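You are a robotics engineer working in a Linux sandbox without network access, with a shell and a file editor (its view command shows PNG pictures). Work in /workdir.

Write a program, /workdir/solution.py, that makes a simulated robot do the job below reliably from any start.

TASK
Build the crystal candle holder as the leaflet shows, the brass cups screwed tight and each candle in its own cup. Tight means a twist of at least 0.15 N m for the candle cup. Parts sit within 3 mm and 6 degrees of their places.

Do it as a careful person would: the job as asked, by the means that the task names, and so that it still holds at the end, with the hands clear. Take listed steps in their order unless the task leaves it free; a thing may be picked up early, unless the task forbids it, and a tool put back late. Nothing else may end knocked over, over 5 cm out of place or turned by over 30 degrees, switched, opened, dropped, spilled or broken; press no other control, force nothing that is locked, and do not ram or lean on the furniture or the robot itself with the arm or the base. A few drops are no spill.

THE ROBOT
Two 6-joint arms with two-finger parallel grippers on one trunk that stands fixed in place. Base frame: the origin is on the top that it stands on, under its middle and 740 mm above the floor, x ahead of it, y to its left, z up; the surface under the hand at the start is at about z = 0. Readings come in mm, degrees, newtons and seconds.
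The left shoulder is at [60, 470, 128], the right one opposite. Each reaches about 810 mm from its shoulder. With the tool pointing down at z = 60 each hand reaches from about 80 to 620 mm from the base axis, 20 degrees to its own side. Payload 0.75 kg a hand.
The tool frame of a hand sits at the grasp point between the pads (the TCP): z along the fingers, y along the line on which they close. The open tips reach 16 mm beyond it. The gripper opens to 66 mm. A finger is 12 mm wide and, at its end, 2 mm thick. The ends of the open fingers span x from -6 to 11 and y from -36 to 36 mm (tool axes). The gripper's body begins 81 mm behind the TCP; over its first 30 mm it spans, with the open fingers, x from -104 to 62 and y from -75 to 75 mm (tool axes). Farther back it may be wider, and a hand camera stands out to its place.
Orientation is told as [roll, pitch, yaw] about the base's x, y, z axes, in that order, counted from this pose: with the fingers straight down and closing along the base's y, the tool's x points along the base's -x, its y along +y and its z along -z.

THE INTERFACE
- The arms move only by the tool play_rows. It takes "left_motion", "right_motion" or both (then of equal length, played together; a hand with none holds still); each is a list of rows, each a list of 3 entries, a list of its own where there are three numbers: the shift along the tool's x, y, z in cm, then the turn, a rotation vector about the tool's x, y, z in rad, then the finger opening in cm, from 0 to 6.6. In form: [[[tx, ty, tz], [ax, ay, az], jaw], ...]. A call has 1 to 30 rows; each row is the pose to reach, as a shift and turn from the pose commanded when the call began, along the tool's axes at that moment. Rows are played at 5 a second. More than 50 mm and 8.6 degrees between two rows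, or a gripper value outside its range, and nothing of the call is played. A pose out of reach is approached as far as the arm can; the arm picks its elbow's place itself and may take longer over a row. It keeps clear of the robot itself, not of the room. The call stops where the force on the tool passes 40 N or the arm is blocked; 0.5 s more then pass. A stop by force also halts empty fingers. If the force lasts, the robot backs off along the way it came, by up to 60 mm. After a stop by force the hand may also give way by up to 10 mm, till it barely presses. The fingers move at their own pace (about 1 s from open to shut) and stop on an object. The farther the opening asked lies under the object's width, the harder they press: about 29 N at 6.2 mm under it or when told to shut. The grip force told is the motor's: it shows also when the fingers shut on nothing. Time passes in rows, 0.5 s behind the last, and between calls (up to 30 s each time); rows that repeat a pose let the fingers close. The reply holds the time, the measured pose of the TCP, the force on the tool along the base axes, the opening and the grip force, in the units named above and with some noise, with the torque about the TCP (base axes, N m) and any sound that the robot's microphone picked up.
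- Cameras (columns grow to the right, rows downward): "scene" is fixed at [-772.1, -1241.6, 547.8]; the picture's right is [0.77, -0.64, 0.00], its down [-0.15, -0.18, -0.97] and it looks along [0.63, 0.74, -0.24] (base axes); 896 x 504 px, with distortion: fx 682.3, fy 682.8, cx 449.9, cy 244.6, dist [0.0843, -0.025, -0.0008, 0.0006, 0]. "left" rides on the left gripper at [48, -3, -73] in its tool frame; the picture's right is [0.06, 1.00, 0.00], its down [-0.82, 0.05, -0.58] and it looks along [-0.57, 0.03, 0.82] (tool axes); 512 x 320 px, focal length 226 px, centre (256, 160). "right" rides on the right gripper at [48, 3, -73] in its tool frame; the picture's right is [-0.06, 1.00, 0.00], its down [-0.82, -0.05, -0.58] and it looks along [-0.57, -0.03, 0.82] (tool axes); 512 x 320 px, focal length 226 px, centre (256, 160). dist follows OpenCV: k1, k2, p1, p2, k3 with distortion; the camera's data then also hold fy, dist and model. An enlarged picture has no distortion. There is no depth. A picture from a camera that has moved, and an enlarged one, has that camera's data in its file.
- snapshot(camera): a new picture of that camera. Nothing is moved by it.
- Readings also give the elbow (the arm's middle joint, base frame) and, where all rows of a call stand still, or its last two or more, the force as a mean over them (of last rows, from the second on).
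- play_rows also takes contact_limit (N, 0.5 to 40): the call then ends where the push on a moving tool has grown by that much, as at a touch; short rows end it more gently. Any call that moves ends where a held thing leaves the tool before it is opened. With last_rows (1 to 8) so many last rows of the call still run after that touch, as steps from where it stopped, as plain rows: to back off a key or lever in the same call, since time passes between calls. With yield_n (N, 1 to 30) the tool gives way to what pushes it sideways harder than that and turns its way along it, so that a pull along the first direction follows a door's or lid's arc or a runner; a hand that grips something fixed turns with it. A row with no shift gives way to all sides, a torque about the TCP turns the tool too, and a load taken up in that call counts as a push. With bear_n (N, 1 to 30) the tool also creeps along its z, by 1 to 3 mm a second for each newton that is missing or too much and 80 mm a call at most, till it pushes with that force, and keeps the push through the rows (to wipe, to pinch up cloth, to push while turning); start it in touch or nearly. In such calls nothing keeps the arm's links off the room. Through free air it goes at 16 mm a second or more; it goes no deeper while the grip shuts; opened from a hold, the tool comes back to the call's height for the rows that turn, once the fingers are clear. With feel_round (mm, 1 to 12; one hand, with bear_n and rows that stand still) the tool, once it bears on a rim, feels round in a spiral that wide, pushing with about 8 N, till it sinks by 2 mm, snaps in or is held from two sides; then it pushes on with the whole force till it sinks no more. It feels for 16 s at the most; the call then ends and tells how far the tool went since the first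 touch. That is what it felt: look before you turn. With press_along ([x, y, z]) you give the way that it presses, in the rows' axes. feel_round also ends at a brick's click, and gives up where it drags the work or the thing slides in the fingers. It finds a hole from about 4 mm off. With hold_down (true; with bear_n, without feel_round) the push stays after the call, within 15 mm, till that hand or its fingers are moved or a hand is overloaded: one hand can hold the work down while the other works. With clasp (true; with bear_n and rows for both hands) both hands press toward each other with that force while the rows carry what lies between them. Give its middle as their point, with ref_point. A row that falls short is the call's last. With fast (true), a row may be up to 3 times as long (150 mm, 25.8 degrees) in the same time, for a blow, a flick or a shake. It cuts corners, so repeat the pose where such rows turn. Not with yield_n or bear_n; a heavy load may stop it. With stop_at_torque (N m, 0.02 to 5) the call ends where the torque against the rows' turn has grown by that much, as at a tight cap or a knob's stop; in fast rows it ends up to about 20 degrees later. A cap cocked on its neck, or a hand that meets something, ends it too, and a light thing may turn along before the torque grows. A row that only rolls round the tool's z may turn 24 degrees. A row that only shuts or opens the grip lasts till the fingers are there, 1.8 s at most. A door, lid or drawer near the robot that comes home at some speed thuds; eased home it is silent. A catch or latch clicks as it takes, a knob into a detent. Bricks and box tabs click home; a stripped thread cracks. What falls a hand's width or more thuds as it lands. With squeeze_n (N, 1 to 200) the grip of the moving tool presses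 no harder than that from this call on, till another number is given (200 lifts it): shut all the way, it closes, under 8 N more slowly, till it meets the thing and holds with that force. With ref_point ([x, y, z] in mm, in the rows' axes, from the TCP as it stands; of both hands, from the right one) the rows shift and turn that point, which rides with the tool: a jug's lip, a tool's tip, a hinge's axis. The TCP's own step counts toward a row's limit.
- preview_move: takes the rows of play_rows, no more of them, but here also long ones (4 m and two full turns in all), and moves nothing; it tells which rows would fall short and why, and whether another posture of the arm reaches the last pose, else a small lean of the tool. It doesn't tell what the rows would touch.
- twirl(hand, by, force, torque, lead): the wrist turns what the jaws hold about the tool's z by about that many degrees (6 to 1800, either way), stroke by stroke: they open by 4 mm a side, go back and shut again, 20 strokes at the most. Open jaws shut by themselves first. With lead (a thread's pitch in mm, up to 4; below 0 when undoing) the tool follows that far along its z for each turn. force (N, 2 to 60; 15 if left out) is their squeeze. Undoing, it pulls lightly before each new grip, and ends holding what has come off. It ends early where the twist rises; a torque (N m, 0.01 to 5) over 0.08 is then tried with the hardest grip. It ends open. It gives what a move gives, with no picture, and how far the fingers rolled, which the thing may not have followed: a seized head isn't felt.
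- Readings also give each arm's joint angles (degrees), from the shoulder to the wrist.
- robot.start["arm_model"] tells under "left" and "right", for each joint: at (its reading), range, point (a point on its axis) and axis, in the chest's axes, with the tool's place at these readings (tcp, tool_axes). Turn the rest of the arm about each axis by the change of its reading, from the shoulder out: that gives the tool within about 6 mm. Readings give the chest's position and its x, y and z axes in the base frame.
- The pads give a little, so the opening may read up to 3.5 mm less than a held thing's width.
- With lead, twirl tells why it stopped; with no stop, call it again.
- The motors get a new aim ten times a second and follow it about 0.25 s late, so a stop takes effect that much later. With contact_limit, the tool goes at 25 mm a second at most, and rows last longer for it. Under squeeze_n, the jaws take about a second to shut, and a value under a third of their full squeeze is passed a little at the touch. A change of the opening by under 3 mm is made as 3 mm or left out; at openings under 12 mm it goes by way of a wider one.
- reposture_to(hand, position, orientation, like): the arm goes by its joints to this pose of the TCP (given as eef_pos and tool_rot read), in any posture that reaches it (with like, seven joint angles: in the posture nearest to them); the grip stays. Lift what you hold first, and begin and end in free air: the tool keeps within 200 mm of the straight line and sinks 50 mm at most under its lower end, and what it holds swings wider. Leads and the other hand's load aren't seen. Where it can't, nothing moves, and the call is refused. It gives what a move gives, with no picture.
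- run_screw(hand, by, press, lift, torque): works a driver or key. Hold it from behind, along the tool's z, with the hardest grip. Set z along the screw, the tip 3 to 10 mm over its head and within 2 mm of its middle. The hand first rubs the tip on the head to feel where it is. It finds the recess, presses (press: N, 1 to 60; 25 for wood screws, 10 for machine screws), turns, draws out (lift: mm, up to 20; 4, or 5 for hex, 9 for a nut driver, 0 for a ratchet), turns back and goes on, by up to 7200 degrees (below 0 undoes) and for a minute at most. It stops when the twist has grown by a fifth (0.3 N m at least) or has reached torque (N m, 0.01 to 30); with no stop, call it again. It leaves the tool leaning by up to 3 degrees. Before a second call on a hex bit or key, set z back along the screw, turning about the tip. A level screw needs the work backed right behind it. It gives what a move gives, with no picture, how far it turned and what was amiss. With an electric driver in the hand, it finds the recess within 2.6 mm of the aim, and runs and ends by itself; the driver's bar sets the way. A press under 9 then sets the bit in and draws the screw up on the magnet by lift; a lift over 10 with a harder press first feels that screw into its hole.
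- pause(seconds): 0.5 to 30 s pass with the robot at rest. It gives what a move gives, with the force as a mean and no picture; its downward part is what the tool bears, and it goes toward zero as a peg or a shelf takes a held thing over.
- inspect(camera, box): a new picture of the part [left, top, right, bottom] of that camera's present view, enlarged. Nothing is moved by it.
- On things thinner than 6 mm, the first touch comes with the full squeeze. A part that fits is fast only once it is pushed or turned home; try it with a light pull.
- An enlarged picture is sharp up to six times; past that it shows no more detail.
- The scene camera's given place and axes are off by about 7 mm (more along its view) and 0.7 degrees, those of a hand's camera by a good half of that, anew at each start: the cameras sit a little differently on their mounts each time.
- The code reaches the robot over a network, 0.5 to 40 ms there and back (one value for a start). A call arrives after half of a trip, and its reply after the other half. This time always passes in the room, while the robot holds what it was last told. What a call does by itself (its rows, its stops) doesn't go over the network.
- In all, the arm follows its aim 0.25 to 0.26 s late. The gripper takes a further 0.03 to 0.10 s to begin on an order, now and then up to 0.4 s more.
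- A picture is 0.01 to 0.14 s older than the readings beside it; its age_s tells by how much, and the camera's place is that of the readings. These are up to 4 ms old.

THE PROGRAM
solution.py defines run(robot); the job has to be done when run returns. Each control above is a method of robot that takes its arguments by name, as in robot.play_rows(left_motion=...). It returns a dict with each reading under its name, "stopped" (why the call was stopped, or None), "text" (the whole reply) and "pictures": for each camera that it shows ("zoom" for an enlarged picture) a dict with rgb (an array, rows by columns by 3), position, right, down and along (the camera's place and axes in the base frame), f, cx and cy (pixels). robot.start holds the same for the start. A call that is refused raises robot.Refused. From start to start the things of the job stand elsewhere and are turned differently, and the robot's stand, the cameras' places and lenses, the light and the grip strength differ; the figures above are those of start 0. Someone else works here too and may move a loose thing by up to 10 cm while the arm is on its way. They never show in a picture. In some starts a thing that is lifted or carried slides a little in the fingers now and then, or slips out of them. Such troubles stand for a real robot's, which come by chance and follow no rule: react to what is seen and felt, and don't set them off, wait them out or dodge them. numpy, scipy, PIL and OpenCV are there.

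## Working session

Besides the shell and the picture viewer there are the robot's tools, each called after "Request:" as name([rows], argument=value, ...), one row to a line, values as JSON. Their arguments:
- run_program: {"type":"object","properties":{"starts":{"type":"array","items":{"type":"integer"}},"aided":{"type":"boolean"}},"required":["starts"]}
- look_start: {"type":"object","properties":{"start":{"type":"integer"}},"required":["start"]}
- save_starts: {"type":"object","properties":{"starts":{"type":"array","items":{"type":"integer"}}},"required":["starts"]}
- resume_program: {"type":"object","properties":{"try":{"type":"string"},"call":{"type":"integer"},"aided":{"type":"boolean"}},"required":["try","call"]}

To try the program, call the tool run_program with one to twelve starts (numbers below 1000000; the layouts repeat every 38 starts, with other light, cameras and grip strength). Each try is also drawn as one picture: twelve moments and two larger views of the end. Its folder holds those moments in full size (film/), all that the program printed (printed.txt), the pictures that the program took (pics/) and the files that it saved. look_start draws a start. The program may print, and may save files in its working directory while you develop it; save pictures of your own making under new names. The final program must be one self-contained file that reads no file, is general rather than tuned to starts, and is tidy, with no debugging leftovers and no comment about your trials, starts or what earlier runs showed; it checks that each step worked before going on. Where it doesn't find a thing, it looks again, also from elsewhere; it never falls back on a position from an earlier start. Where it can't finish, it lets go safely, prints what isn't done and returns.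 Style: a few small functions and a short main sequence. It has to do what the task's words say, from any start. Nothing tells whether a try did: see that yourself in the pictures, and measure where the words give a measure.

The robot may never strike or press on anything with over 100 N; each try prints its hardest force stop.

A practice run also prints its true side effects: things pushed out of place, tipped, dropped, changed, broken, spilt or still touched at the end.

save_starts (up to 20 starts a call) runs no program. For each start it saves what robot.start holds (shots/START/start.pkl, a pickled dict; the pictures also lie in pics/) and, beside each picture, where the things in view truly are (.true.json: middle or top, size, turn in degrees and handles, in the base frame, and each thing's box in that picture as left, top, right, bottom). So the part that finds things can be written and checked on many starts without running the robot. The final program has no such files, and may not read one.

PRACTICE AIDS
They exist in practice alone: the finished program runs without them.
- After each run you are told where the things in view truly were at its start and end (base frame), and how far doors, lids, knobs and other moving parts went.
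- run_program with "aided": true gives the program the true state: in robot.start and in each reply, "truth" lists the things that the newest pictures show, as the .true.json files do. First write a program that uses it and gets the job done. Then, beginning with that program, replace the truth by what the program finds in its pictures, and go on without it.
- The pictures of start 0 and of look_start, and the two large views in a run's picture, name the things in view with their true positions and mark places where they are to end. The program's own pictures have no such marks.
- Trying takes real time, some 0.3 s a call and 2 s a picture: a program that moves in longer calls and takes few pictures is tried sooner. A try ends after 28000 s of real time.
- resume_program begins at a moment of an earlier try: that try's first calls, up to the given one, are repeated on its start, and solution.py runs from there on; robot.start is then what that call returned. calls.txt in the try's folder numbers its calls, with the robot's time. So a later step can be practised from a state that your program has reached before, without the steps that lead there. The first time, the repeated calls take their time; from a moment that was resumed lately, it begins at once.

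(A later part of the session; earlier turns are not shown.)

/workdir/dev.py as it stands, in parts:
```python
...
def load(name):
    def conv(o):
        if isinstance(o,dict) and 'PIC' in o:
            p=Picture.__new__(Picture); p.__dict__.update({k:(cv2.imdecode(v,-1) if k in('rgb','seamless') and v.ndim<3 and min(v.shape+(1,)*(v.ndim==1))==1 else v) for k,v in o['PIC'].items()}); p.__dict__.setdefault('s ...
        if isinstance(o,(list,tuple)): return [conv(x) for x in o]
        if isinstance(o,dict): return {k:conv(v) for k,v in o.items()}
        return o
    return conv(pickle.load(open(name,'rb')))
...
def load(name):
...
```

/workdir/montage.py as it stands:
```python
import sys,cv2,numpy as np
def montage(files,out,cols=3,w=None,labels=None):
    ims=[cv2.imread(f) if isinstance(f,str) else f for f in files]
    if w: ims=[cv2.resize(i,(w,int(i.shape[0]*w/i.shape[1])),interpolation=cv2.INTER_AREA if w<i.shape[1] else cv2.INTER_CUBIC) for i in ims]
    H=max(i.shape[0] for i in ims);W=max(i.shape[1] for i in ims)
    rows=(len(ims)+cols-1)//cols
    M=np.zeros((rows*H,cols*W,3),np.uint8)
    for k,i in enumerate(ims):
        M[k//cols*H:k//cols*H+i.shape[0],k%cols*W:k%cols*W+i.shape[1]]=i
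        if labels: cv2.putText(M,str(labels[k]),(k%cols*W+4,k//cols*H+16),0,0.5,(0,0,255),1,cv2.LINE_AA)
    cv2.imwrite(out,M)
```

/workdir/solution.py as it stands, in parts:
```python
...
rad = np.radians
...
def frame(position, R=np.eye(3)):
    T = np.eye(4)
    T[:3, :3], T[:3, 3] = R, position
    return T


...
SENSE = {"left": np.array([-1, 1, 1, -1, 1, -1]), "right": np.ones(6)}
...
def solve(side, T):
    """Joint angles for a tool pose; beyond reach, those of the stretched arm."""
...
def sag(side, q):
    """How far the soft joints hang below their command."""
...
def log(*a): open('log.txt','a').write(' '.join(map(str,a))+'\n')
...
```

```bash
cd /workdir; cat src/f_find.py lab.py dev.py t2.py; ls; ls runs
```

```text
# ---------------------------------------------------------------- finding things

CELL = 2.0
PLAN = np.stack(np.meshgrid(np.arange(-110, 700, CELL), np.arange(-420, 540, CELL), indexing="ij"), axis=-1)
COLLAR_TOP, ROD_PITCH, RACK_FLOOR, RACK_PITCH = 42.5, 100.0, 14.0, 45.0


def plan_points(z):
    return np.dstack([PLAN, np.broadcast_to(z, PLAN.shape[:2])])


def overlooks(picture, points):
    """Which of the points the picture shows from above, rather than from the side."""
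    return picture.shows(points) & (unit(picture.eye - points)[..., 2] > 0.65)


def showing(pictures, point):
    return [picture for picture in pictures if overlooks(picture, np.array([point]))[0]]


def find_mat(pictures):
    """Two opposite corners of the mat."""
    points, votes = plan_points(MAT_TOP), 0
    for picture in pictures:
        pixels = picture.project(points).astype(np.float32)
        on_mat = cv2.remap(mat_colour(picture.rgb).astype(np.uint8), pixels, None, cv2.INTER_NEAREST)
        votes = votes + overlooks(picture, points) * np.where(on_mat, 2, -1)
    mask = ndimage.binary_opening(votes > 0, iterations=2)
    if mask.sum() < 5000:
        raise Trouble("the mat is not to be seen")
    rows, columns = [np.nonzero(size > 0.3 * size.max())[0][[0, -1]] for size in (mask.sum(1), mask.sum(0))]
    return PLAN[rows, columns]


def search(parts, pictures, reach, step=2.0):
    """Shift the parts over the bench, by up to `reach`, to where they match the pictures best."""
    line = np.arange(-reach, reach + 0.1, step)
    steps = np.array([[x, y, 0, 0, 0, 0] for x in line for y in line])
    scores = agreement(parts, pictures, steps, 0.7 * step).reshape(len(line), -1)
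    scores -= np.maximum(*(np.quantile(scores, 0.25, axis, keepdims=True) for axis in (0, 1)))  # long straight edges
    return [Part(part.shape, part.centre + steps[scores.argmax(), :3], part.axis, scores.max()) for part in parts]


def sweep(parts, pictures, mat, name):
    """Search the whole mat for a group of parts that is given round the origin."""
    tiles = itertools.product(np.arange(mat[0, 0] + 50, mat[1, 0], 60), np.arange(mat[0, 1] + 90, mat[1, 1] - 60, 60))
    finds = [search([part.moved(frame([x, y, 0])) for part in parts], showing(pictures, [x, y, 60]), 30, 3)
             for x, y in tiles]
    spread = np.r_[freedom([3, 3, 0.5]), [[0, 0, 0, 0, 0, 0.01]]]
    finds = [fit(found, pictures, spread) for found in sorted(finds, key=lambda found: -found[0].score)[:3]]
    best = max(finds, key=lambda found: sum(part.score for part in found))
    if np.mean([part.score for part in best]) < 0.18:
        raise Trouble(f"the {name} are not to be seen")
    return best


def find_rods(pictures, mat):
    """The three rods, each placed by its tip."""
    feet = COLLAR_TOP * UP + ROD_PITCH * np.array([Y, 0 * Y, -Y])
    parts = [Part(rod, foot - rod.bottom * UP) for rod, foot in zip(RODS.values(), feet)]
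    return dict(zip(RODS, sweep(parts + [Part(COLLAR, foot) for foot in feet], pictures, mat, "rods")))


def find_candles(pictures, mat):
    """The candles in their rack, told apart by how much redder than green they are."""
    def redness(candle):
        spot = candle.centre + 28 * UP
        colours = np.array([p.rgb[tuple(p.project(spot)[::-1].astype(int))] for p in showing(pictures, spot)]) + 1.0
        return np.median(colours[:, 0] / colours[:, 1])

    row = [Part(CANDLE, [0, n * RACK_PITCH, RACK_FLOOR - CANDLE.bottom]) for n in (-1, 0, 1)]
    return dict(zip(("green", "cream", "pink"), sorted(sweep(row, pictures, mat, "candles"), key=redness)))


def align(arms, pictures):
    """The grid leaves each arm's place open by whole squares; the holder, which both see, settles that."""
    mat = find_mat(pictures)
    left, right = (find_rods([p for p in pictures if p.side == arm.side], mat)["tall"].centre[:2] for arm in arms)
    arms[1].error[6:8] += GRID * np.round((left - right) / GRID)
    common = (arms[0].error[6:8] + arms[1].error[6:8]) / 2
    for arm in arms:
        arm.error[6:8] -= common
        for picture in pictures:
            if picture.side == arm.side:
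                picture.place(arm)


def slanting_edges(pictures, heights):
    """The edges at these heights that run askew in the plan, as those of the mat and the grain do not."""
    points, field, count = plan_points(heights), 0, 0
    for picture in pictures:
        seen, pixels = overlooks(picture, points), picture.project(points)
        along_x = unit(picture.project(points + X) - pixels) @ [1, 1j]
        edges = picture.edges_at(pixels, picture.f / (picture.eye[2] - 20))
        field, count = field + seen * (edges * np.conj(along_x) ** 2).imag, count + seen
    return field / np.sqrt(count * (count + 1.0) + 1e-6)


def roundness(edges, radius):
    """For each cell of the plan, how much the edges circle round it at about this radius."""
    offset = CELL * (np.arange(-18, 19)[:, None] - 1j * np.arange(-18, 19))
    band = np.exp(-((np.abs(offset) - radius) / 2.5) ** 2)
    return cv2.filter2D(edges, -1, 2 * band * np.sin(2 * np.angle(offset)) / band.sum())


def brassiness(pictures, heights):
    """For each cell of the plan, how much yellower than the bench the pictures are at these heights."""
    points, total, count = plan_points(heights), np.zeros(heights.shape), 0
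    for picture in pictures:
        seen, pixels = overlooks(picture, points), picture.project(points).astype(np.float32)
        r, g, b = cv2.split(np.log(cv2.remap(cv2.blur(picture.rgb, (5, 5)), pixels, None, cv2.INTER_LINEAR) + 15.0))
        wood = seen & (r > g + 0.05)
        if wood.sum() > 500:
            total, count = total + seen * np.clip(g - b - np.median((g - b)[wood]), 0, 0.5), count + seen
    return cv2.GaussianBlur(total / np.maximum(count, 1), (0, 0), 3)


def peaks(strength, least):
    """The places in the plan where the strength peaks, strongest first."""
    peak = (strength == ndimage.maximum_filter(strength, 15)) & (strength > least)
    return PLAN[peak][np.argsort(-strength[peak])]


def level(mat, place):
    return MAT_TOP * np.all((place > mat[0]) & (place < mat[1]), axis=-1)


def resting(shape, place, ground, azimuth=0.0, tilt=0.0):
    """The shape as it stands on the ground with its axis leaning so."""
    r, z = shape.outline.T
    height = np.max(r * np.sin(tilt) - z * np.cos(tilt))
    if shape is BALL and np.cos(tilt) * shape.radius < shape.top:
        height = shape.radius
    return Part(shape, np.r_[place, ground + height], turn(azimuth * UP) @ turn(tilt * Y) @ UP)


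def ways_to_lie(shape, place, mat):
    """Upright, on its side, or leaning off the mat's edge."""
    ways = [(ground, 0, 0) for ground in {level(mat, place + step) for step in (-14, 0, 14)}]
    lying = {BALL: itertools.chain(itertools.product(range(0, 360, 40), [55]), itertools.product(range(0, 180, 30), [90])),
             SPOOL: itertools.product(range(0, 180, 15), [90]), CUP: itertools.product(range(0, 360, 15), [90])}
    ways += [(level(mat, place), *way) for way in lying.get(shape, ())]
    for azimuth, outward in zip((0, 90, 180, 270), (X, Y, -X, -Y)):
        if level(mat, place - shape.radius * outward[:2]) > level(mat, place + shape.radius * outward[:2]):
            ways += [(0, azimuth, tilt) for tilt in (14, 26, 38)]
    return [resting(shape, place, ground, *rad(angles)) for ground, *angles in ways]


def refit(part, pictures, shift):
    """Fit a part that lies on the bench, leaving it only the freedom that it has there."""
    if part.axis[2] == 1:
        spread = freedom([shift, shift, 0.3])
    elif abs(part.axis[2]) < 1e-6 and part.shape is not BALL:
        spread = np.r_[freedom([shift, shift, 0.3]), [[0, 0, 0, 0, 0, 0.12]]]
    else:
        spread = freedom([shift, shift, 2.5 if part.axis[2] > 0.75 else 0.3], 0.15, part.axis)
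    return fit([part], pictures, spread)[0]


def examine(shapes, place, mat, pictures, reach=16):
    """The part that best explains what the pictures show near this place."""
    def merit(part):
        return part.score + 0.02 * (part.axis[2] == 1)

    rough = [search([way], pictures, reach)[0] for shape in shapes for way in ways_to_lie(shape, place, mat)]
    rough = sorted(rough, key=merit, reverse=True)
    return max((refit(part, pictures, 1.5) for part in rough[:4 if rough[0].score > 0.08 else 1]), key=merit)


def find_loose(pictures, mat, vacant):
    """All balls, spools, dishes and cups that seem to lie in the vacant cells of the plan, likeliest first."""
    def at(place, shapes):
        views = showing(pictures, [*place, 20])
        part = examine(shapes, place, mat, views)
        part.score *= len(views) / (len(views) + 0.5)
        return part

    ground = level(mat, PLAN)
    parts = [at(place, [CUP]) for place in peaks(brassiness(pictures, ground + 17) * vacant, 0.16)[:4]]
    high, low = slanting_edges(pictures, ground + 19), slanting_edges(pictures, ground + 14)
    strength = np.max([1.3 * roundness(high, 22.5), roundness(high, 16), roundness(low, 13)], axis=0)
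    others = [at(place, [BALL, SPOOL, DISH]) for place in peaks(strength * vacant, 0.06)[:32]]
    for part in sorted(others, key=lambda part: -part.score):
        if all(norm(part.centre - p.centre) > 0.8 * (part.shape.radius + p.shape.radius) for p in parts):
            parts.append(part)
    return sorted((part for part in parts if part.score > 0.08), key=lambda part: -part.score)


import pickle,time,os
np.set_printoptions(precision=2,suppress=True,linewidth=200)
def dump(name,obj):
    def conv(o):
        if isinstance(o,Picture): return dict(PIC={k:(cv2.imencode('.png',v)[1] if k in('rgb','seamless') else v) for k,v in o.__dict__.items() if k not in('clear','edges')})
        if isinstance(o,Part): return dict(PART=(o.shape.name,o.centre,o.axis,o.score))
        if isinstance(o,(list,tuple)): return [conv(x) for x in o]
        if isinstance(o,dict): return {k:conv(v) for k,v in o.items()}
        return o
    pickle.dump(conv(obj),open(name,'wb'))
NC=[0]; T0=time.time(); LOOKS=[]
def log(*a): open('log.txt','a').write(' '.join(map(str,a))+'\n')
def pp(p): return f'{p.shape.name} {p.centre.round(1)} ax {p.axis} s {p.score:.2f}'
class Counting:
    def __init__(s,r): s.r=r; s.start=r.start; s.Refused=r.Refused
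    def __getattr__(s,n):
        def f(**k):
            NC[0]+=1; r=getattr(s.r,n)(**k)
            if n=='preview_move' and 'every row' not in r['text']: log('    preview',r['text'][:230].replace('\n',' '))
            return r
        return f
_call=Arm.call
def logged(self,name,**k):
    r=_call(self,name,**k); rows=k.get(self.side+'_motion',[])
    extra=[l for l in self.reading['text'].splitlines() if not l.startswith(('left_','right_','chest','time_s')) and 'joints allow' not in l]
    log(f"    #{NC[0]} t{self.reading['time_s']:.0f} {self.side[0]} {name} { {a:b for a,b in k.items() if 'motion' not in a and name!='reposture_to'} or ''} r{len(rows)} p{self.pose()[:3,3].round(1)} q{np.degrees(self.read_joints()).round()} F{self.get('contact_force')} M{self.get('wrist_torque')} w{self.width()} {extra or ''}")
    return r
Arm.call=logged
def wrap(name,before=None,after=None):
    f=globals()[name]
    def g(*a,**k):
        if before: before(*a,**k)
        try: r=f(*a,**k)
        except Trouble as t:
            log(f'  !! {name}: {t}'); raise
        if after: after(r,*a,**k)
        return r
    globals()[name]=g
_look_at=Arm.look_at
def look_at(self,*a):
    p=_look_at(self,*a); p.n=NC[0]; LOOKS[:]=[p]; return p
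Arm.look_at=look_at
def keep(tag,pics,**k):
    os.makedirs('looks',exist_ok=True); dump(f'looks/{pics[-1].n:04d}_{tag}.pkl',dict(pics=pics,**k))
def _bench(self,pictures,init=Bench.__init__):
    init(self,pictures); log('rods',[r.centre for r in self.rods.values()],'candles',[c.centre for c in self.candles.values()])
    for s in STOCK:
        for p in self.loose(s): log('  ',pp(p))
Bench.__init__=_bench
wrap('align',before=lambda arms,pics:dump('survey.pkl',dict(V={a.side:[p for p in pics if p.side==a.side] for a in arms},err={a.side:a.error for a in arms})),after=lambda r,arms,pics:log('errors',[a.error.round(5).tolist() for a in arms]))
wrap('calibrate',after=lambda r,*a:log('calibrate',round(r,3)))
wrap('assemble',before=lambda b,a,s,*r:log('STEP',s.name,*r,f'call {NC[0]} real {time.time()-T0:.0f}'))
wrap('choose',after=lambda r,*a:log(f'  plan {r[0].ease:.2f} {r[0].arm.side} {pp(r[0].part)} slant {np.degrees(angle(-r[0].pose[:3,2],r[0].part.axis)):.0f} -> {r[0].goal.centre.round(1)}'))
wrap('locate',before=lambda b,p,pics:keep('locate',pics,part=p,mat=b.mat),after=lambda r,b,p,pics:log(f'  locate {pp(r)} moved {r.centre-p.centre}'))
wrap('look_in_hand',after=lambda r,arm,h:(keep('hand',LOOKS,held=h,out=r),log(f'  in hand {pp(r)} moved {r.centre-h.centre} {np.degrees(np.cross(h.axis,r.axis))} world {pp(r.moved(arm.pose()))}')))
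for _n in('take','put','travel'): wrap(_n)
_run=run
def run(robot): _run(Counting(robot))
import os;os.environ["OMP_NUM_THREADS"]=os.environ["OPENBLAS_NUM_THREADS"]="1"
import glob,pickle,time,sys,json
for _f in sorted(glob.glob('/workdir/src/*.py')): exec(compile(open(_f).read(),_f,'exec'))
from montage import montage
np.set_printoptions(precision=2,suppress=True,linewidth=200)
def load(name):
    def conv(o):
        if isinstance(o,dict) and 'PIC' in o:
            p=Picture.__new__(Picture); p.__dict__.update({k:(cv2.imdecode(v,-1) if k in('rgb','seamless') and v.ndim<3 and min(v.shape+(1,)*(v.ndim==1))==1 else v) for k,v in o['PIC'].items()}); p.__dict__.setdefault('seamless',np.ones(p.rgb.shape[:2],np.uint8)); return p
        if isinstance(o,(list,tuple)): return [conv(x) for x in o]
        if isinstance(o,dict): return {k:conv(v) for k,v in o.items()}
        return o
    return conv(pickle.load(open(name,'rb')))
class FakeRobot: start={}
def fake(side,err=None):
    a=Arm(FakeRobot,side)
    if err is not None: a.error=err
    return a
def bgr(p): return p.rgb[...,::-1].copy()

def draw(p,parts,gamma=.7,fing=False):
    O=(255*(bgr(p)/255.)**gamma).astype(np.uint8)
    for part in parts:
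        pts,_=part.contour(p.eye); ok=p.shows(pts)
        for (u,v),k in zip(p.project(pts),ok):
            if abs(u)<5000 and abs(v)<5000: cv2.circle(O,(int(u*16),int(v*16)),14,(0,0,255) if k else (255,0,0),-1,cv2.LINE_AA,4)
    if fing: cv2.drawContours(O,cv2.findContours(p.clear.astype(np.uint8),cv2.RETR_LIST,cv2.CHAIN_APPROX_NONE)[0],-1,(0,255,0))
    return O
def pp(p): return f'{p.shape.name} {p.centre} tilt {np.degrees(angle(p.axis,UP)):.1f} ax {p.axis} s {p.score:.2f}'
def survey_of(path):
    D=load(path); arms=[fake(s,D['err'][s].copy()) for s in('left','right')]
    pics=[p for s in('left','right') for p in D['V'][s]]
    return arms,pics
def truth_of(n):
    th={}
    for f in glob.glob(f'/workdir/shots/{n%38}/pics/*.true.json'):
        for t in json.load(open(f))['things']: th[(t['name'],tuple(t['centre']))]=t
    return list(th.values())
def mosaic(pics,z=15):
    P=plan_points(z); best=np.zeros(P.shape[:2]); O=np.zeros(P.shape,np.uint8)
    for p in pics:
        w=p.shows(P)*unit(p.eye-P)[...,2]; m=w>best; best[m]=w[m]
        O[m]=cv2.remap(cv2.blur(bgr(p),(3,3)),p.project(P).astype(np.float32),None,1)[m]
    return O
def aligned(path):
    arms,pics=survey_of(path); align(arms,pics); return arms,pics
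cv2.setNumThreads(1)
def crops(pics,c,r=35,size=200,parts=None,k=6):
    out=[]
    for p in sorted(pics,key=lambda p:-unit(p.eye-c)[2]):
        if p.shows(np.array([c]))[0] and len(out)<k:
            u,v=p.project(np.array(c,float)); h=p.f*r/norm(p.eye-c); s=size/2/h
            out.append(cv2.warpAffine(draw(p,parts or [],.9),np.array([[s,0,size/2-s*u],[0,s,size/2-s*v]]),(size,size),flags=cv2.INTER_CUBIC))
    return out+[np.zeros((size,size,3),np.uint8)]*(k-len(out))
def bench_of(n):
    D=pickle.load(open(f'/workdir/benches/{n}.pkl','rb')); S={s.name:s for s in STOCK}
    B=Bench.__new__(Bench); B.mat=D['mat']; B.rods={k:Part(RODS[k],*p[1:]) for k,p in D['rods'].items()}
    B.candles={k:Part(CANDLE,*p[1:]) for k,p in D['candles'].items()}; B.rack=np.mean([c.centre for c in B.candles.values()],0)
    B.stacks={k:[] for k in B.rods}; B.seen=[Part(S[p[0]],*p[1:]) for p in D['seen']]
    return B,[fake(s,e) for s,e in zip(('left','right'),D['err'])]
_load=load
def load(name):
    S={s.name:s for s in STOCK}
    def conv(o):
        if isinstance(o,dict) and 'PART' in o: return Part(S[o['PART'][0]],*o['PART'][1:])
        if isinstance(o,list): return [conv(x) for x in o]
        if isinstance(o,dict): return {k:conv(v) for k,v in o.items()}
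        return o
    return conv(_load(name))
from dev import *
for path in sys.argv[1:]:
    n=int(path.split('start')[1]); t0=time.time()
    arms,pics=aligned(f'{path}/survey.pkl'); t1=time.time()
    B=Bench(pics); mid=B.rods['tall'].centre
    T=truth_of(n); gc=[t for t in T if t['name']=='green candle'][0]['centre']; d=np.r_[mid[:2]-np.array(gc[:2])-[130,82],0]
    print('start',n,d,mid[2].round(1),[(c.centre-d-gc).round(1).tolist()+[round(float(c.score),2)] for k,c in B.candles.items()],(B.mat-mid[:2]).round().tolist())
    L=B.seen
    for sh,k in((BALL,6),(SPOOL,3),(DISH,3),(CUP,3)):
      for i,f in enumerate([f for f in L if f.shape is sh][:k+1]):
        tt=min(T,key=lambda t:norm(np.array(t['centre'])+d-f.centre)); e=f.centre-d-tt['centre']
        if i>=k or f.score<.2 or f.axis[2]<1 or (norm(e)<20 and (norm(e)>2 or tt['tilt'])): print('  ' if i<k else '  x',f.shape.name,(f.centre-d).round(),f'{np.degrees(angle(f.axis,UP)):.0f} {f.score:.2f}',(f"   <== {tt['name']} {tt['tilt']} {e}" if norm(e)<20 else ''))
    print('   ',[sum(f.shape is s for f in L) for s in(BALL,SPOOL,DISH,CUP)],round(t1-t0),round(time.time()-t1))
    P=lambda p:(p.shape.name,p.centre,p.axis,p.score)
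    pickle.dump(dict(err=[a.error for a in arms],mat=B.mat,rods={k:P(p) for k,p in B.rods.items()},candles={k:P(p) for k,p in B.candles.items()},seen=[P(p) for p in B.seen]),open(f'benches/{n}.pkl','wb'))
benches
body.py
body2.py
dev.py
exp.py
kin.py
lab.py
montage.py
o0.txt
o1.txt
off1.py
off2.py
off3.py
pics
plan_views.py
runs
shots
solution.py
src
start0
t.py
t2.py
v
002_start1
004_start6
005_start5
006_start16
006_start5
007_start5
008_start0
008_start3
008_start5
009_start5
010_start5
011_start5
012_start5
013_start5
014_start0
014_start12
014_start13
014_start23
014_start27
014_start3
015_start38
015_start41
```

```bash
cd /workdir; cat body2.py; ls runs/*/ | head -120; grep -v preview runs/015_start38/log.txt | tail -50 | cut -c1-220
```

```text
import pickle
exec_=None
def run(robot):
    rng=np.random.default_rng(1)
    A={s:Arm(robot,s) for s in('left','right')}
    log=[]
    for s,a in A.items():
        sg=1 if s=='left' else -1
        a.repost(np.array([300,sg*400,300]),rpy([0,0,0]))
    for s,a in A.items():
        sg=1 if s=='left' else -1
        def rec(tag): log.append(dict(side=s,tag=tag,cmd=a.cmd,r=strip(a.r)))
        rec('repost')
        for p,tilt in (([330,sg*100,270],0),([330,sg*60,250],35)):
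            p=np.array(p,float)
            az=np.arctan2(*(p-SH[s])[1::-1])
            R=Rz(az)@Ry(-np.radians(tilt))@DOWN
            q=ik(s,p,R); a.joints_to(q); rec('big')
            a.r=robot.pause(seconds=1); rec('pause1')
            a.r=robot.pause(seconds=5); rec('pause5')
            for d in [0.25]*6+[-0.25]*12+[0.25]*6:
                q=q+np.radians(d); a.play([fk(s,q)]); rec('step')
            for k in range(6):
                for amp in (1.2,-0.9,0.6,-0.3):
                    pass
                dq=np.radians(rng.uniform(-2,2,6))
                a.play([fk(s,q+dq)]*2); rec('away')
                P=[]
                for amp in (1.0,-0.8,0.6,-0.45,0.3,-0.2,0.1): P+=[fk(s,q+np.radians(amp)*np.array([1,1,1,1.5,1.5,1.5]))]*1
                a.play(P+[fk(s,q)]); rec('dither')
        a.joints_to(ik(s,np.array([300,sg*400,300.]),rpy([0,0,0]))); rec('home')
    pickle.dump(log,open('log.pkl','wb'))
runs/002_start1/:
pics

runs/004_start6/:
calls.txt
film
film.png
pics
printed.txt
solution.py

runs/005_start5/:
calls.txt
film
film.png
pics
printed.txt
solution.py

runs/006_start16/:
calls.txt
film
film.png
log.pkl
pics
poses.pkl
printed.txt
solution.py

runs/006_start5/:
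calls.txt
film
film.png
log.pkl
pics
poses.pkl
printed.txt
solution.py

runs/007_start5/:
calls.txt
film
film.png
log.pkl
pics
printed.txt
solution.py

runs/008_start0/:
calls.txt
film
film.png
pics
printed.txt
solution.py
survey.pkl

runs/008_start3/:
calls.txt
film
film.png
pics
printed.txt
solution.py
survey.pkl

runs/008_start5/:
calls.txt
film
film.png
grip.pkl
pics
printed.txt
solution.py
survey.pkl

runs/009_start5/:
calls.txt
close.pkl
film
film.png
grip.pkl
pics
printed.txt
solution.py

runs/010_start5/:
calls.txt
film
film.png
pics
printed.txt
solution.py

runs/011_start5/:
calls.txt
close.pkl
film
film.png
log.txt
pics
printed.txt
solution.py

runs/012_start5/:
calls.txt
film
film.png
log.txt
pics
printed.txt
solution.py

runs/013_start5/:
calls.txt
film
film.png
log.txt
pics
printed.txt
    #132 t76 r play_rows  r8 p[ 311.8 -111.   330.8] q[ 42.  15.  55.  31. 105. 140.] F[-4.7 -3.8 -3.6] M[ 0.06 -0.03  0.05] w65.9 
    #133 t78 r pause {'seconds': 0.5} r0 p[ 312.6 -110.4  330.5] q[ 42.  16.  54.  31. 105. 140.] F[-4.2 -3.1 -3.6] M[ 0.07 -0.01  0.01] w65.9 
    #140 t79 r play_rows  r6 p[ 420.9 -166.4  344.6] q[ 43.   7.  64.  -7.  81. 139.] F[4.3 3.9 3.3] M[ 0.01  0.07 -0.05] w65.9 
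    #141 t80 r pause {'seconds': 0.5} r0 p[ 421.1 -166.6  344.5] q[ 43.   7.  64.  -7.  81. 139.] F[4.4 3.6 3.3] M[ 0.03  0.09 -0.03] w65.9 
    #148 t82 r play_rows  r6 p[ 356.9 -349.9  323.1] q[  5. -23. 103.  29.  77. 126.] F[2.8 0.8 1.6] M[-0.02  0.08 -0.01] w65.9 
    #149 t83 r pause {'seconds': 0.5} r0 p[ 356.3 -349.6  322.9] q[  5. -24. 103.  29.  77. 126.] F[2.4 0.1 2.8] M[-0.04  0.05 -0.03] w65.9 
    #156 t87 r play_rows  r17 p[ 346.  -470.1  311.5] q[ -0. -15.  90.   0. 100.   0.] F[-2.9  0.5 -3.6] M[ 0.01  0.   -0.04] w65.9 
calibrate 0.999
errors [[-0.00601, 0.00701, -0.00379, 0.01917, -0.02925, 0.03139, -0.5794, 0.00265, 0.301, 2.50005, -1.48845, -4.02435, 0.00815, 0.00516, 0.00043, 0.0009, -0.00324], [-0.00454, -0.00776, -0.00014, 0.01343, -0.01417, 0.08
rods [array([354.8 , 125.29, 149.65]), array([354.81,  25.29, 201.65]), array([354.82, -74.71,  97.65])] candles [array([224.71, -56.76,  59.52]), array([ 224.73, -101.76,   59.52]), array([224.68, -11.76,  59.52])]
   ball [382.5 244.4  28.3] ax [0. 0. 1.] s 0.35
   ball [437.6 376.2  19.6] ax [0. 0. 1.] s 0.26
   ball [ 91.9 342.6  18.9] ax [0. 0. 1.] s 0.24
   ball [240.1 424.   18.7] ax [0. 0. 1.] s 0.22
   ball [95.8 60.8 19. ] ax [0. 0. 1.] s 0.20
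   ball [113.6 229.2  19.3] ax [0. 0. 1.] s 0.16
   spool [211.7 141.2  16.4] ax [0. 0. 1.] s 0.52
   spool [367.9 337.2  16.1] ax [0. 0. 1.] s 0.45
   spool [171.7 204.4  12.4] ax [-0.55  0.    0.84] s 0.37
   dish [ 363.6 -173.6   16.1] ax [0. 0. 1.] s 0.45
   dish [ 277.7 -184.7   16.1] ax [0. 0. 1.] s 0.45
   dish [ 260.6 -277.5   16.1] ax [0. 0. 1.] s 0.40
   cup [ 108.8 -140.1   17.3] ax [0. 0. 1.] s 0.48
   cup [ 347.6 -319.8   15. ] ax [-0.03 -1.    0.  ] s 0.35
   cup [ 422.2 -321.2   14.6] ax [-0.04 -1.    0.  ] s 0.35
STEP ball tall call 156 real 82
  plan 0.66 left ball [437.6 376.2  19.6] ax [0. 0. 1.] s 0.26 slant 55 -> [354.8  25.3  61.5]
    #158 t119 l play_rows  r23 p[396.2 415.2  60.1] q[ 16.   1. 146. -92.  47. 136.] F[0.2 0.7 1.1] M[-0.04  0.03 -0.05] w58.9 
  !! locate: a ball lies otherwise
  !! take: a ball lies otherwise
  plan 0.65 left ball [382.5 244.4  28.3] ax [0. 0. 1.] s 0.35 slant 55 -> [354.8  25.3  61.5]
    #161 t122 l play_rows  r7 p[353.3 291.8  70. ] q[  -9.   -3.  148. -100.   42.  135.] F[ 0.2 -1.1  2.5] M[0.06 0.02 0.02] w58.9 
  locate ball [382.9 244.2  27.6] ax [0. 0. 1.] s 0.52 moved [ 0.34 -0.27 -0.66]
    #163 t123 l play_rows  r3 p[371.2 266.2  42. ] q[ -15.    6.  145. -113.   40.  145.] F[-3.1  1.7  1.4] M[-0.01  0.   -0.03] w58.9 
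  locate ball [383.  244.2  27.8] ax [0. 0. 1.] s 0.44 moved [0.09 0.04 0.15]
    #165 t124 l play_rows  r4 p[382.5 246.8  30.1] q[ -18.   11.  142. -119.   39.  148.] F[-1.8  2.   0.9] M[-0.04  0.   -0.06] w58.9 
    #166 t125 l play_rows  r1 p[382.9 245.7  31.6] q[ -18.   11.  142. -120.   40.  149.] F[ 2.3  0.1 -1.6] M[0.08 0.03 0.02] w58.9 
    #167 t126 l play_rows  r1 p[381.1 246.8  30.8] q[ -18.   11.  142. -118.   40.  148.] F[ 2.6 -1.8 -2.1] M[-0.08 -0.06  0.02] w58.9 
    #168 t128 l play_rows  r1 p[381.1 247.8  31. ] q[ -18.   11.  142. -118.   39.  148.] F[ 2.4 -0.6 -0.4] M[-0.01 -0.06 -0.06] w43.3 
    #169 t129 l play_rows  r5 p[380.3 247.9  64.2] q[ -18.    4.  141. -109.   36.  136.] F[ 0.1  1.  -4.5] M[-0.06 -0.02 -0.04] w43.3 
    #171 t134 l play_rows  r19 p[350.7  22.1 237.2] q[-67.   8.  95.  50.  42. -69.] F[ 0.1 -0.4 -0.3] M[-0.01  0.02  0.04] w43.3 
  in hand ball [-0.2  0.1  5.7] ax [-0.82  0.   -0.58] s 0.44 moved [-0.56  0.12  0.52] [-0.   -0.16  0.  ] world ball [355.   19.8 234.1] ax [-0.01  0.01  1.  ] s 0.44
    #173 t135 l play_rows  r3 p[348.4  26.3 223.9] q[-67.   8.  97.  50.  41. -70.] F[ 1.1 -4.4  1.5] M[ 0.06 -0.01  0.01] w43.3 
    #174 t136 l play_rows  r1 p[349.6  28.4 223.9] q[-67.   8.  97.  50.  41. -69.] F[-0.4 -1.  -2.9] M[-0.03 -0.02 -0.03] w43.3 
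    #175 t137 l play_rows  r1 p[352.7  28.6 225.5] q[-67.   8.  97.  50.  40. -70.] F[-1.7  2.  -2. ] M[0.06 0.05 0.02] w43.3 
    #176 t138 l play_rows  r1 p[353.7  28.7 229.2] q[-67.   8.  96.  50.  41. -69.] F[-1.5  3.7 -2.2] M[-0.02 -0.03  0.  ] w43.3 
    #177 t138 l play_rows  r1 p[349.4  25.6 227.2] q[-67.   8.  97.  51.  41. -70.] F[-0.7 -1.3  0.3] M[ 0.01 -0.03  0.03] w43.3 
    #178 t140 l play_rows  r7 p[350.6  23.7 223.8] q[-67.   8.  98.  53.  39. -73.] F[ 0.2 -1.6  8.6] M[ 0.09 -0.05  0.07] w43.1 
  !! put: the ball does not go on
  !! assemble: the ball does not go on
```

```bash
cd /workdir; diff <(tail -30 runs/007_start5/solution.py) <(tail -30 body2.py) | head; python - <<'E'
from dev import *
L=pickle.load(open('runs/007_start5/log.pkl','rb'))
print(len(L),L[0]['cmd'],L[0]['r'].keys())
for e in L[:80]:
    s=e['side']; c=e['cmd']
    T=frame(*c) if isinstance(c,tuple) else c
    qc=solve(s,T); q=rad(np.delete(e['r'][s+'_joint angles'],2))*SENSE[s]
    print(s[0],e['tag'],np.degrees(qc-q+sag(s,q)).round(2),e['r'][s+'_contact_force'])
E
```

```text
160 (array([300., 400., 300.]), array([[-1.,  0.,  0.],
       [ 0.,  1.,  0.],
       [ 0.,  0., -1.]])) dict_keys(['stopped', 'time_s', 'left_eef_pos', 'left_tool_rot', 'left_contact_force', 'left_wrist_torque', 'left_grip_width', 'left_finger_force', 'left_joint angles', 'left_elbow', 'right_eef_pos', 'right_tool_rot', 'right_contact_force', 'right_wrist_torque', 'right_grip_width', 'right_finger_force', 'right_joint angles', 'right_elbow', 'chest position', 'chest axes', 'truth'])
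l repost [ 0.04 -0.42  0.57  0.2   0.17  0.24] [2.6, -2.0, 0.7]
l big [ 0.12  0.49  0.39  0.1  -0.55  0.5 ] [-3.2, 4.1, -3.0]
l pause1 [ 0.12  0.29  0.79  0.   -0.75  0.4 ] [-1.4, 2.6, -0.5]
l pause5 [ 0.12  0.19  0.79  0.   -0.65  0.4 ] [-0.1, 0.0, 0.3]
l step [ 0.37  0.45  0.84  0.05 -0.4   0.45] [-1.1, -0.6, 1.0]
l step [ 0.22  0.5   0.69  0.1  -0.36  0.2 ] [0.6, -1.5, 1.3]
l step [ 0.37  0.75  0.54 -0.16 -0.01  0.35] [-0.4, -0.9, 1.2]
l step [0.22 0.9  0.49 0.19 0.03 0.2 ] [-0.2, -0.2, 2.0]
l step [ 0.17  0.66  0.34  0.04 -0.24  0.15] [-1.6, 2.1, -1.6]
l step [ 0.32  0.91 -0.01  0.09  0.31  0.3 ] [0.1, -0.5, 1.6]
l step [-0.03  0.46 -0.06 -0.16 -0.14 -0.05] [-1.3, 3.0, -0.7]
l step [-0.08  0.21 -0.01 -0.41 -0.29  0.  ] [-2.1, 3.2, -3.2]
l step [-0.33 -0.04  0.04 -0.06 -0.43 -0.25] [-1.4, 2.1, -2.1]
l step [-0.38 -0.29 -0.01 -0.01 -0.07 -0.2 ] [1.7, -2.5, 0.0]
l step [-0.33 -0.54  0.04 -0.05 -0.42 -0.15] [-0.5, 2.0, -1.2]
l step [-0.28 -0.79  0.39 -0.1  -0.56 -0.3 ] [0.1, 1.7, -2.7]
l step [-0.33 -0.64  0.14  0.05 -0.1  -0.35] [2.5, -4.4, 0.5]
l step [-0.38 -0.6  -0.01  0.01 -0.25 -0.3 ] [1.2, -2.4, -0.5]
l step [-0.33 -0.65 -0.26  0.06  0.01 -0.05] [0.9, -1.6, -1.0]
l step [-0.38 -0.7   0.19  0.01 -0.23 -0.2 ] [3.1, -3.7, 1.0]
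l step [-0.23 -0.46 -0.06 -0.04  0.03 -0.35] [3.6, -6.0, 2.4]
l step [-0.18 -0.42 -0.31 -0.29 -0.01 -0.3 ] [2.7, -1.5, -0.2]
l step [ 0.07 -0.17 -0.06  0.06  0.24 -0.05] [3.3, -4.6, 2.2]
l step [ 0.32  0.08  0.09  0.11 -0.12  0.2 ] [-1.0, 1.3, -1.7]
l step [ 0.17  0.33 -0.06  0.26  0.23  0.05] [1.8, -4.6, 2.8]
l step [ 0.22  0.58  0.09  0.11  0.17 -0.  ] [-0.7, -0.9, 1.0]
l step [ 0.17  0.83 -0.26  0.05  0.31 -0.05] [-3.2, 3.7, -3.0]
l step [ 0.32  0.99 -0.31  0.1   0.56 -0.  ] [1.0, -2.1, 2.8]
l away [ 0.27  0.92 -0.53 -0.02 -0.1  -0.31] [-3.3, 6.0, -2.9]
l dither [ 0.02 -0.2  -0.31  0.1  -0.16 -0.  ] [-2.2, 2.3, -2.7]
l away [ 0.33 -0.36 -0.11 -0.27  0.15  0.15] [2.8, -4.3, 1.3]
l dither [ 0.02  0.1  -0.01  0.1  -0.16 -0.2 ] [0.7, -0.2, 0.2]
l away [-0.36  0.86 -0.49  0.12 -0.   -0.19] [-2.9, 5.9, -3.9]
l dither [ 0.02 -0.39  0.09  0.1   0.04 -0.1 ] [1.8, -3.2, 0.2]
l away [-0.27 -0.26  0.09 -0.17 -0.02  0.42] [2.1, -3.0, 0.8]
l dither [-0.08  0.59 -0.01 -0.2  -0.15 -0.  ] [-2.8, 4.7, -2.5]
l away [ 0.17  0.9   0.06 -0.19 -0.2   0.08] [-1.4, 1.6, 0.4]
l dither [ 0.02 -0.1   0.29  0.1  -0.26 -0.1 ] [1.9, -2.2, 0.1]
l away [ 0.08 -0.36  0.29  0.1   0.    0.37] [4.2, -5.8, 3.8]
l dither [-0.08  0.49  0.09 -0.1  -0.25 -0.  ] [-0.9, 1.0, -1.0]
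l big [-0.13 -0.74  1.05 -0.3  -0.65  0.1 ] [2.8, -3.3, 1.0]
l pause1 [-0.13 -0.64  0.75 -0.3  -0.45  0.1 ] [2.6, -3.3, 1.3]
l pause5 [-0.03 -0.44  0.65 -0.3  -0.45  0.1 ] [2.5, -2.7, 0.5]
l step [ 0.22 -0.19  0.5  -0.05  0.3   0.35] [1.8, -3.6, 0.4]
l step [ 0.27  0.05  0.65  0.1  -0.06  0.4 ] [0.2, -1.1, 0.7]
l step [ 0.32  0.3   0.49 -0.16  0.29  0.45] [0.0, -1.6, 1.1]
l step [ 0.27  0.55  0.74  0.09 -0.07  0.2 ] [-0.5, -0.3, 0.8]
l step [0.22 0.7  0.59 0.34 0.28 0.05] [0.0, -0.2, 0.2]
l step [ 0.17  0.56  0.74  0.39 -0.08 -0.  ] [-0.5, 1.1, 1.8]
l step [-0.08  0.31  0.39 -0.06 -0.03 -0.25] [0.7, -0.9, 1.0]
l step [-0.13  0.06  0.14 -0.21 -0.08 -0.2 ] [1.4, -1.0, 0.9]
l step [-0.18 -0.19 -0.11 -0.26 -0.13 -0.25] [-0.9, 1.0, -2.0]
l step [-0.23 -0.44  0.04 -0.11 -0.37 -0.2 ] [0.1, 0.5, -1.8]
l step [ 0.02 -0.39 -0.21 -0.46 -0.01  0.15] [1.3, -1.4, -1.5]
l step [-0.23 -0.45 -0.25 -0.2   0.04 -0.1 ] [0.4, -0.7, -1.0]
l step [-0.18 -0.6  -0.4  -0.15  0.1   0.05] [0.4, 0.7, -2.5]
l step [-0.33 -0.55 -0.35 -0.2  -0.05 -0.2 ] [0.8, -0.3, -1.5]
l step [-0.28 -0.6  -0.2  -0.14 -0.29 -0.05] [0.5, 0.4, -1.2]
l step [-0.23 -0.56 -0.25 -0.19 -0.13 -0.3 ] [1.0, -0.2, -1.5]
l step [-0.18 -0.71 -0.1  -0.14 -0.28 -0.15] [1.4, 0.1, -2.8]
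l step [-0.13 -0.56 -0.25 -0.29 -0.02  0.1 ] [0.9, -0.8, -1.4]
l step [ 0.12 -0.31  0.   -0.04  0.03  0.25] [-0.6, 1.0, -1.7]
l step [ 0.37 -0.06  0.25 -0.19  0.28  0.5 ] [1.4, -2.6, 1.1]
l step [0.22 0.19 0.5  0.16 0.43 0.25] [0.9, -2.4, 0.9]
l step [ 0.07  0.44  0.45  0.41  0.48 -0.2 ] [-0.7, -0.7, 0.7]
l step [ 0.12  0.68  0.5   0.56  0.12 -0.25] [-0.4, -0.1, 1.4]
l step [ 0.17  0.54  0.65  0.1   0.26 -0.1 ] [0.2, -1.0, 0.8]
l away [-0.08  0.46  0.49 -0.34  0.12  0.31] [0.1, -1.1, 1.8]
l dither [-0.03 -0.05  0.35 -0.    0.05 -0.1 ] [-0.5, -0.1, -0.9]
l away [ 0.14 -0.72  0.91  0.14 -0.11  0.11] [2.7, -4.4, 0.4]
l dither [-0.03  0.15  0.25 -0.1  -0.05 -0.2 ] [-0.6, 1.3, -0.6]
l away [-0.44  0.74  0.48  0.64 -0.08 -0.29] [0.4, -1.1, 1.8]
l dither [-0.03 -0.35  0.15  0.1   0.05 -0.2 ] [0.9, -1.1, -0.6]
l away [-0.17 -0.65  0.57  0.03  0.25 -0.11] [2.4, -4.0, 0.8]
l dither [-0.03  0.44  0.05 -0.    0.16 -0.2 ] [-1.7, 2.5, -1.1]
l away [-0.24 -0.55  0.63  0.07  0.09 -0.17] [2.8, -2.8, 0.5]
l dither [-0.03  0.34  0.25 -0.3   0.16  0.1 ] [-0.3, -0.8, 0.1]
l away [-0.37  0.61  0.87  0.64 -0.24 -0.27] [0.3, -1.1, 1.5]
l dither [-0.13 -0.05  0.15 -0.1   0.15 -0.  ] [0.4, -0.6, -1.2]
l home [ 0.34 -0.32  0.57 -0.    0.27 -0.36] [2.9, -0.8, 1.0]
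```

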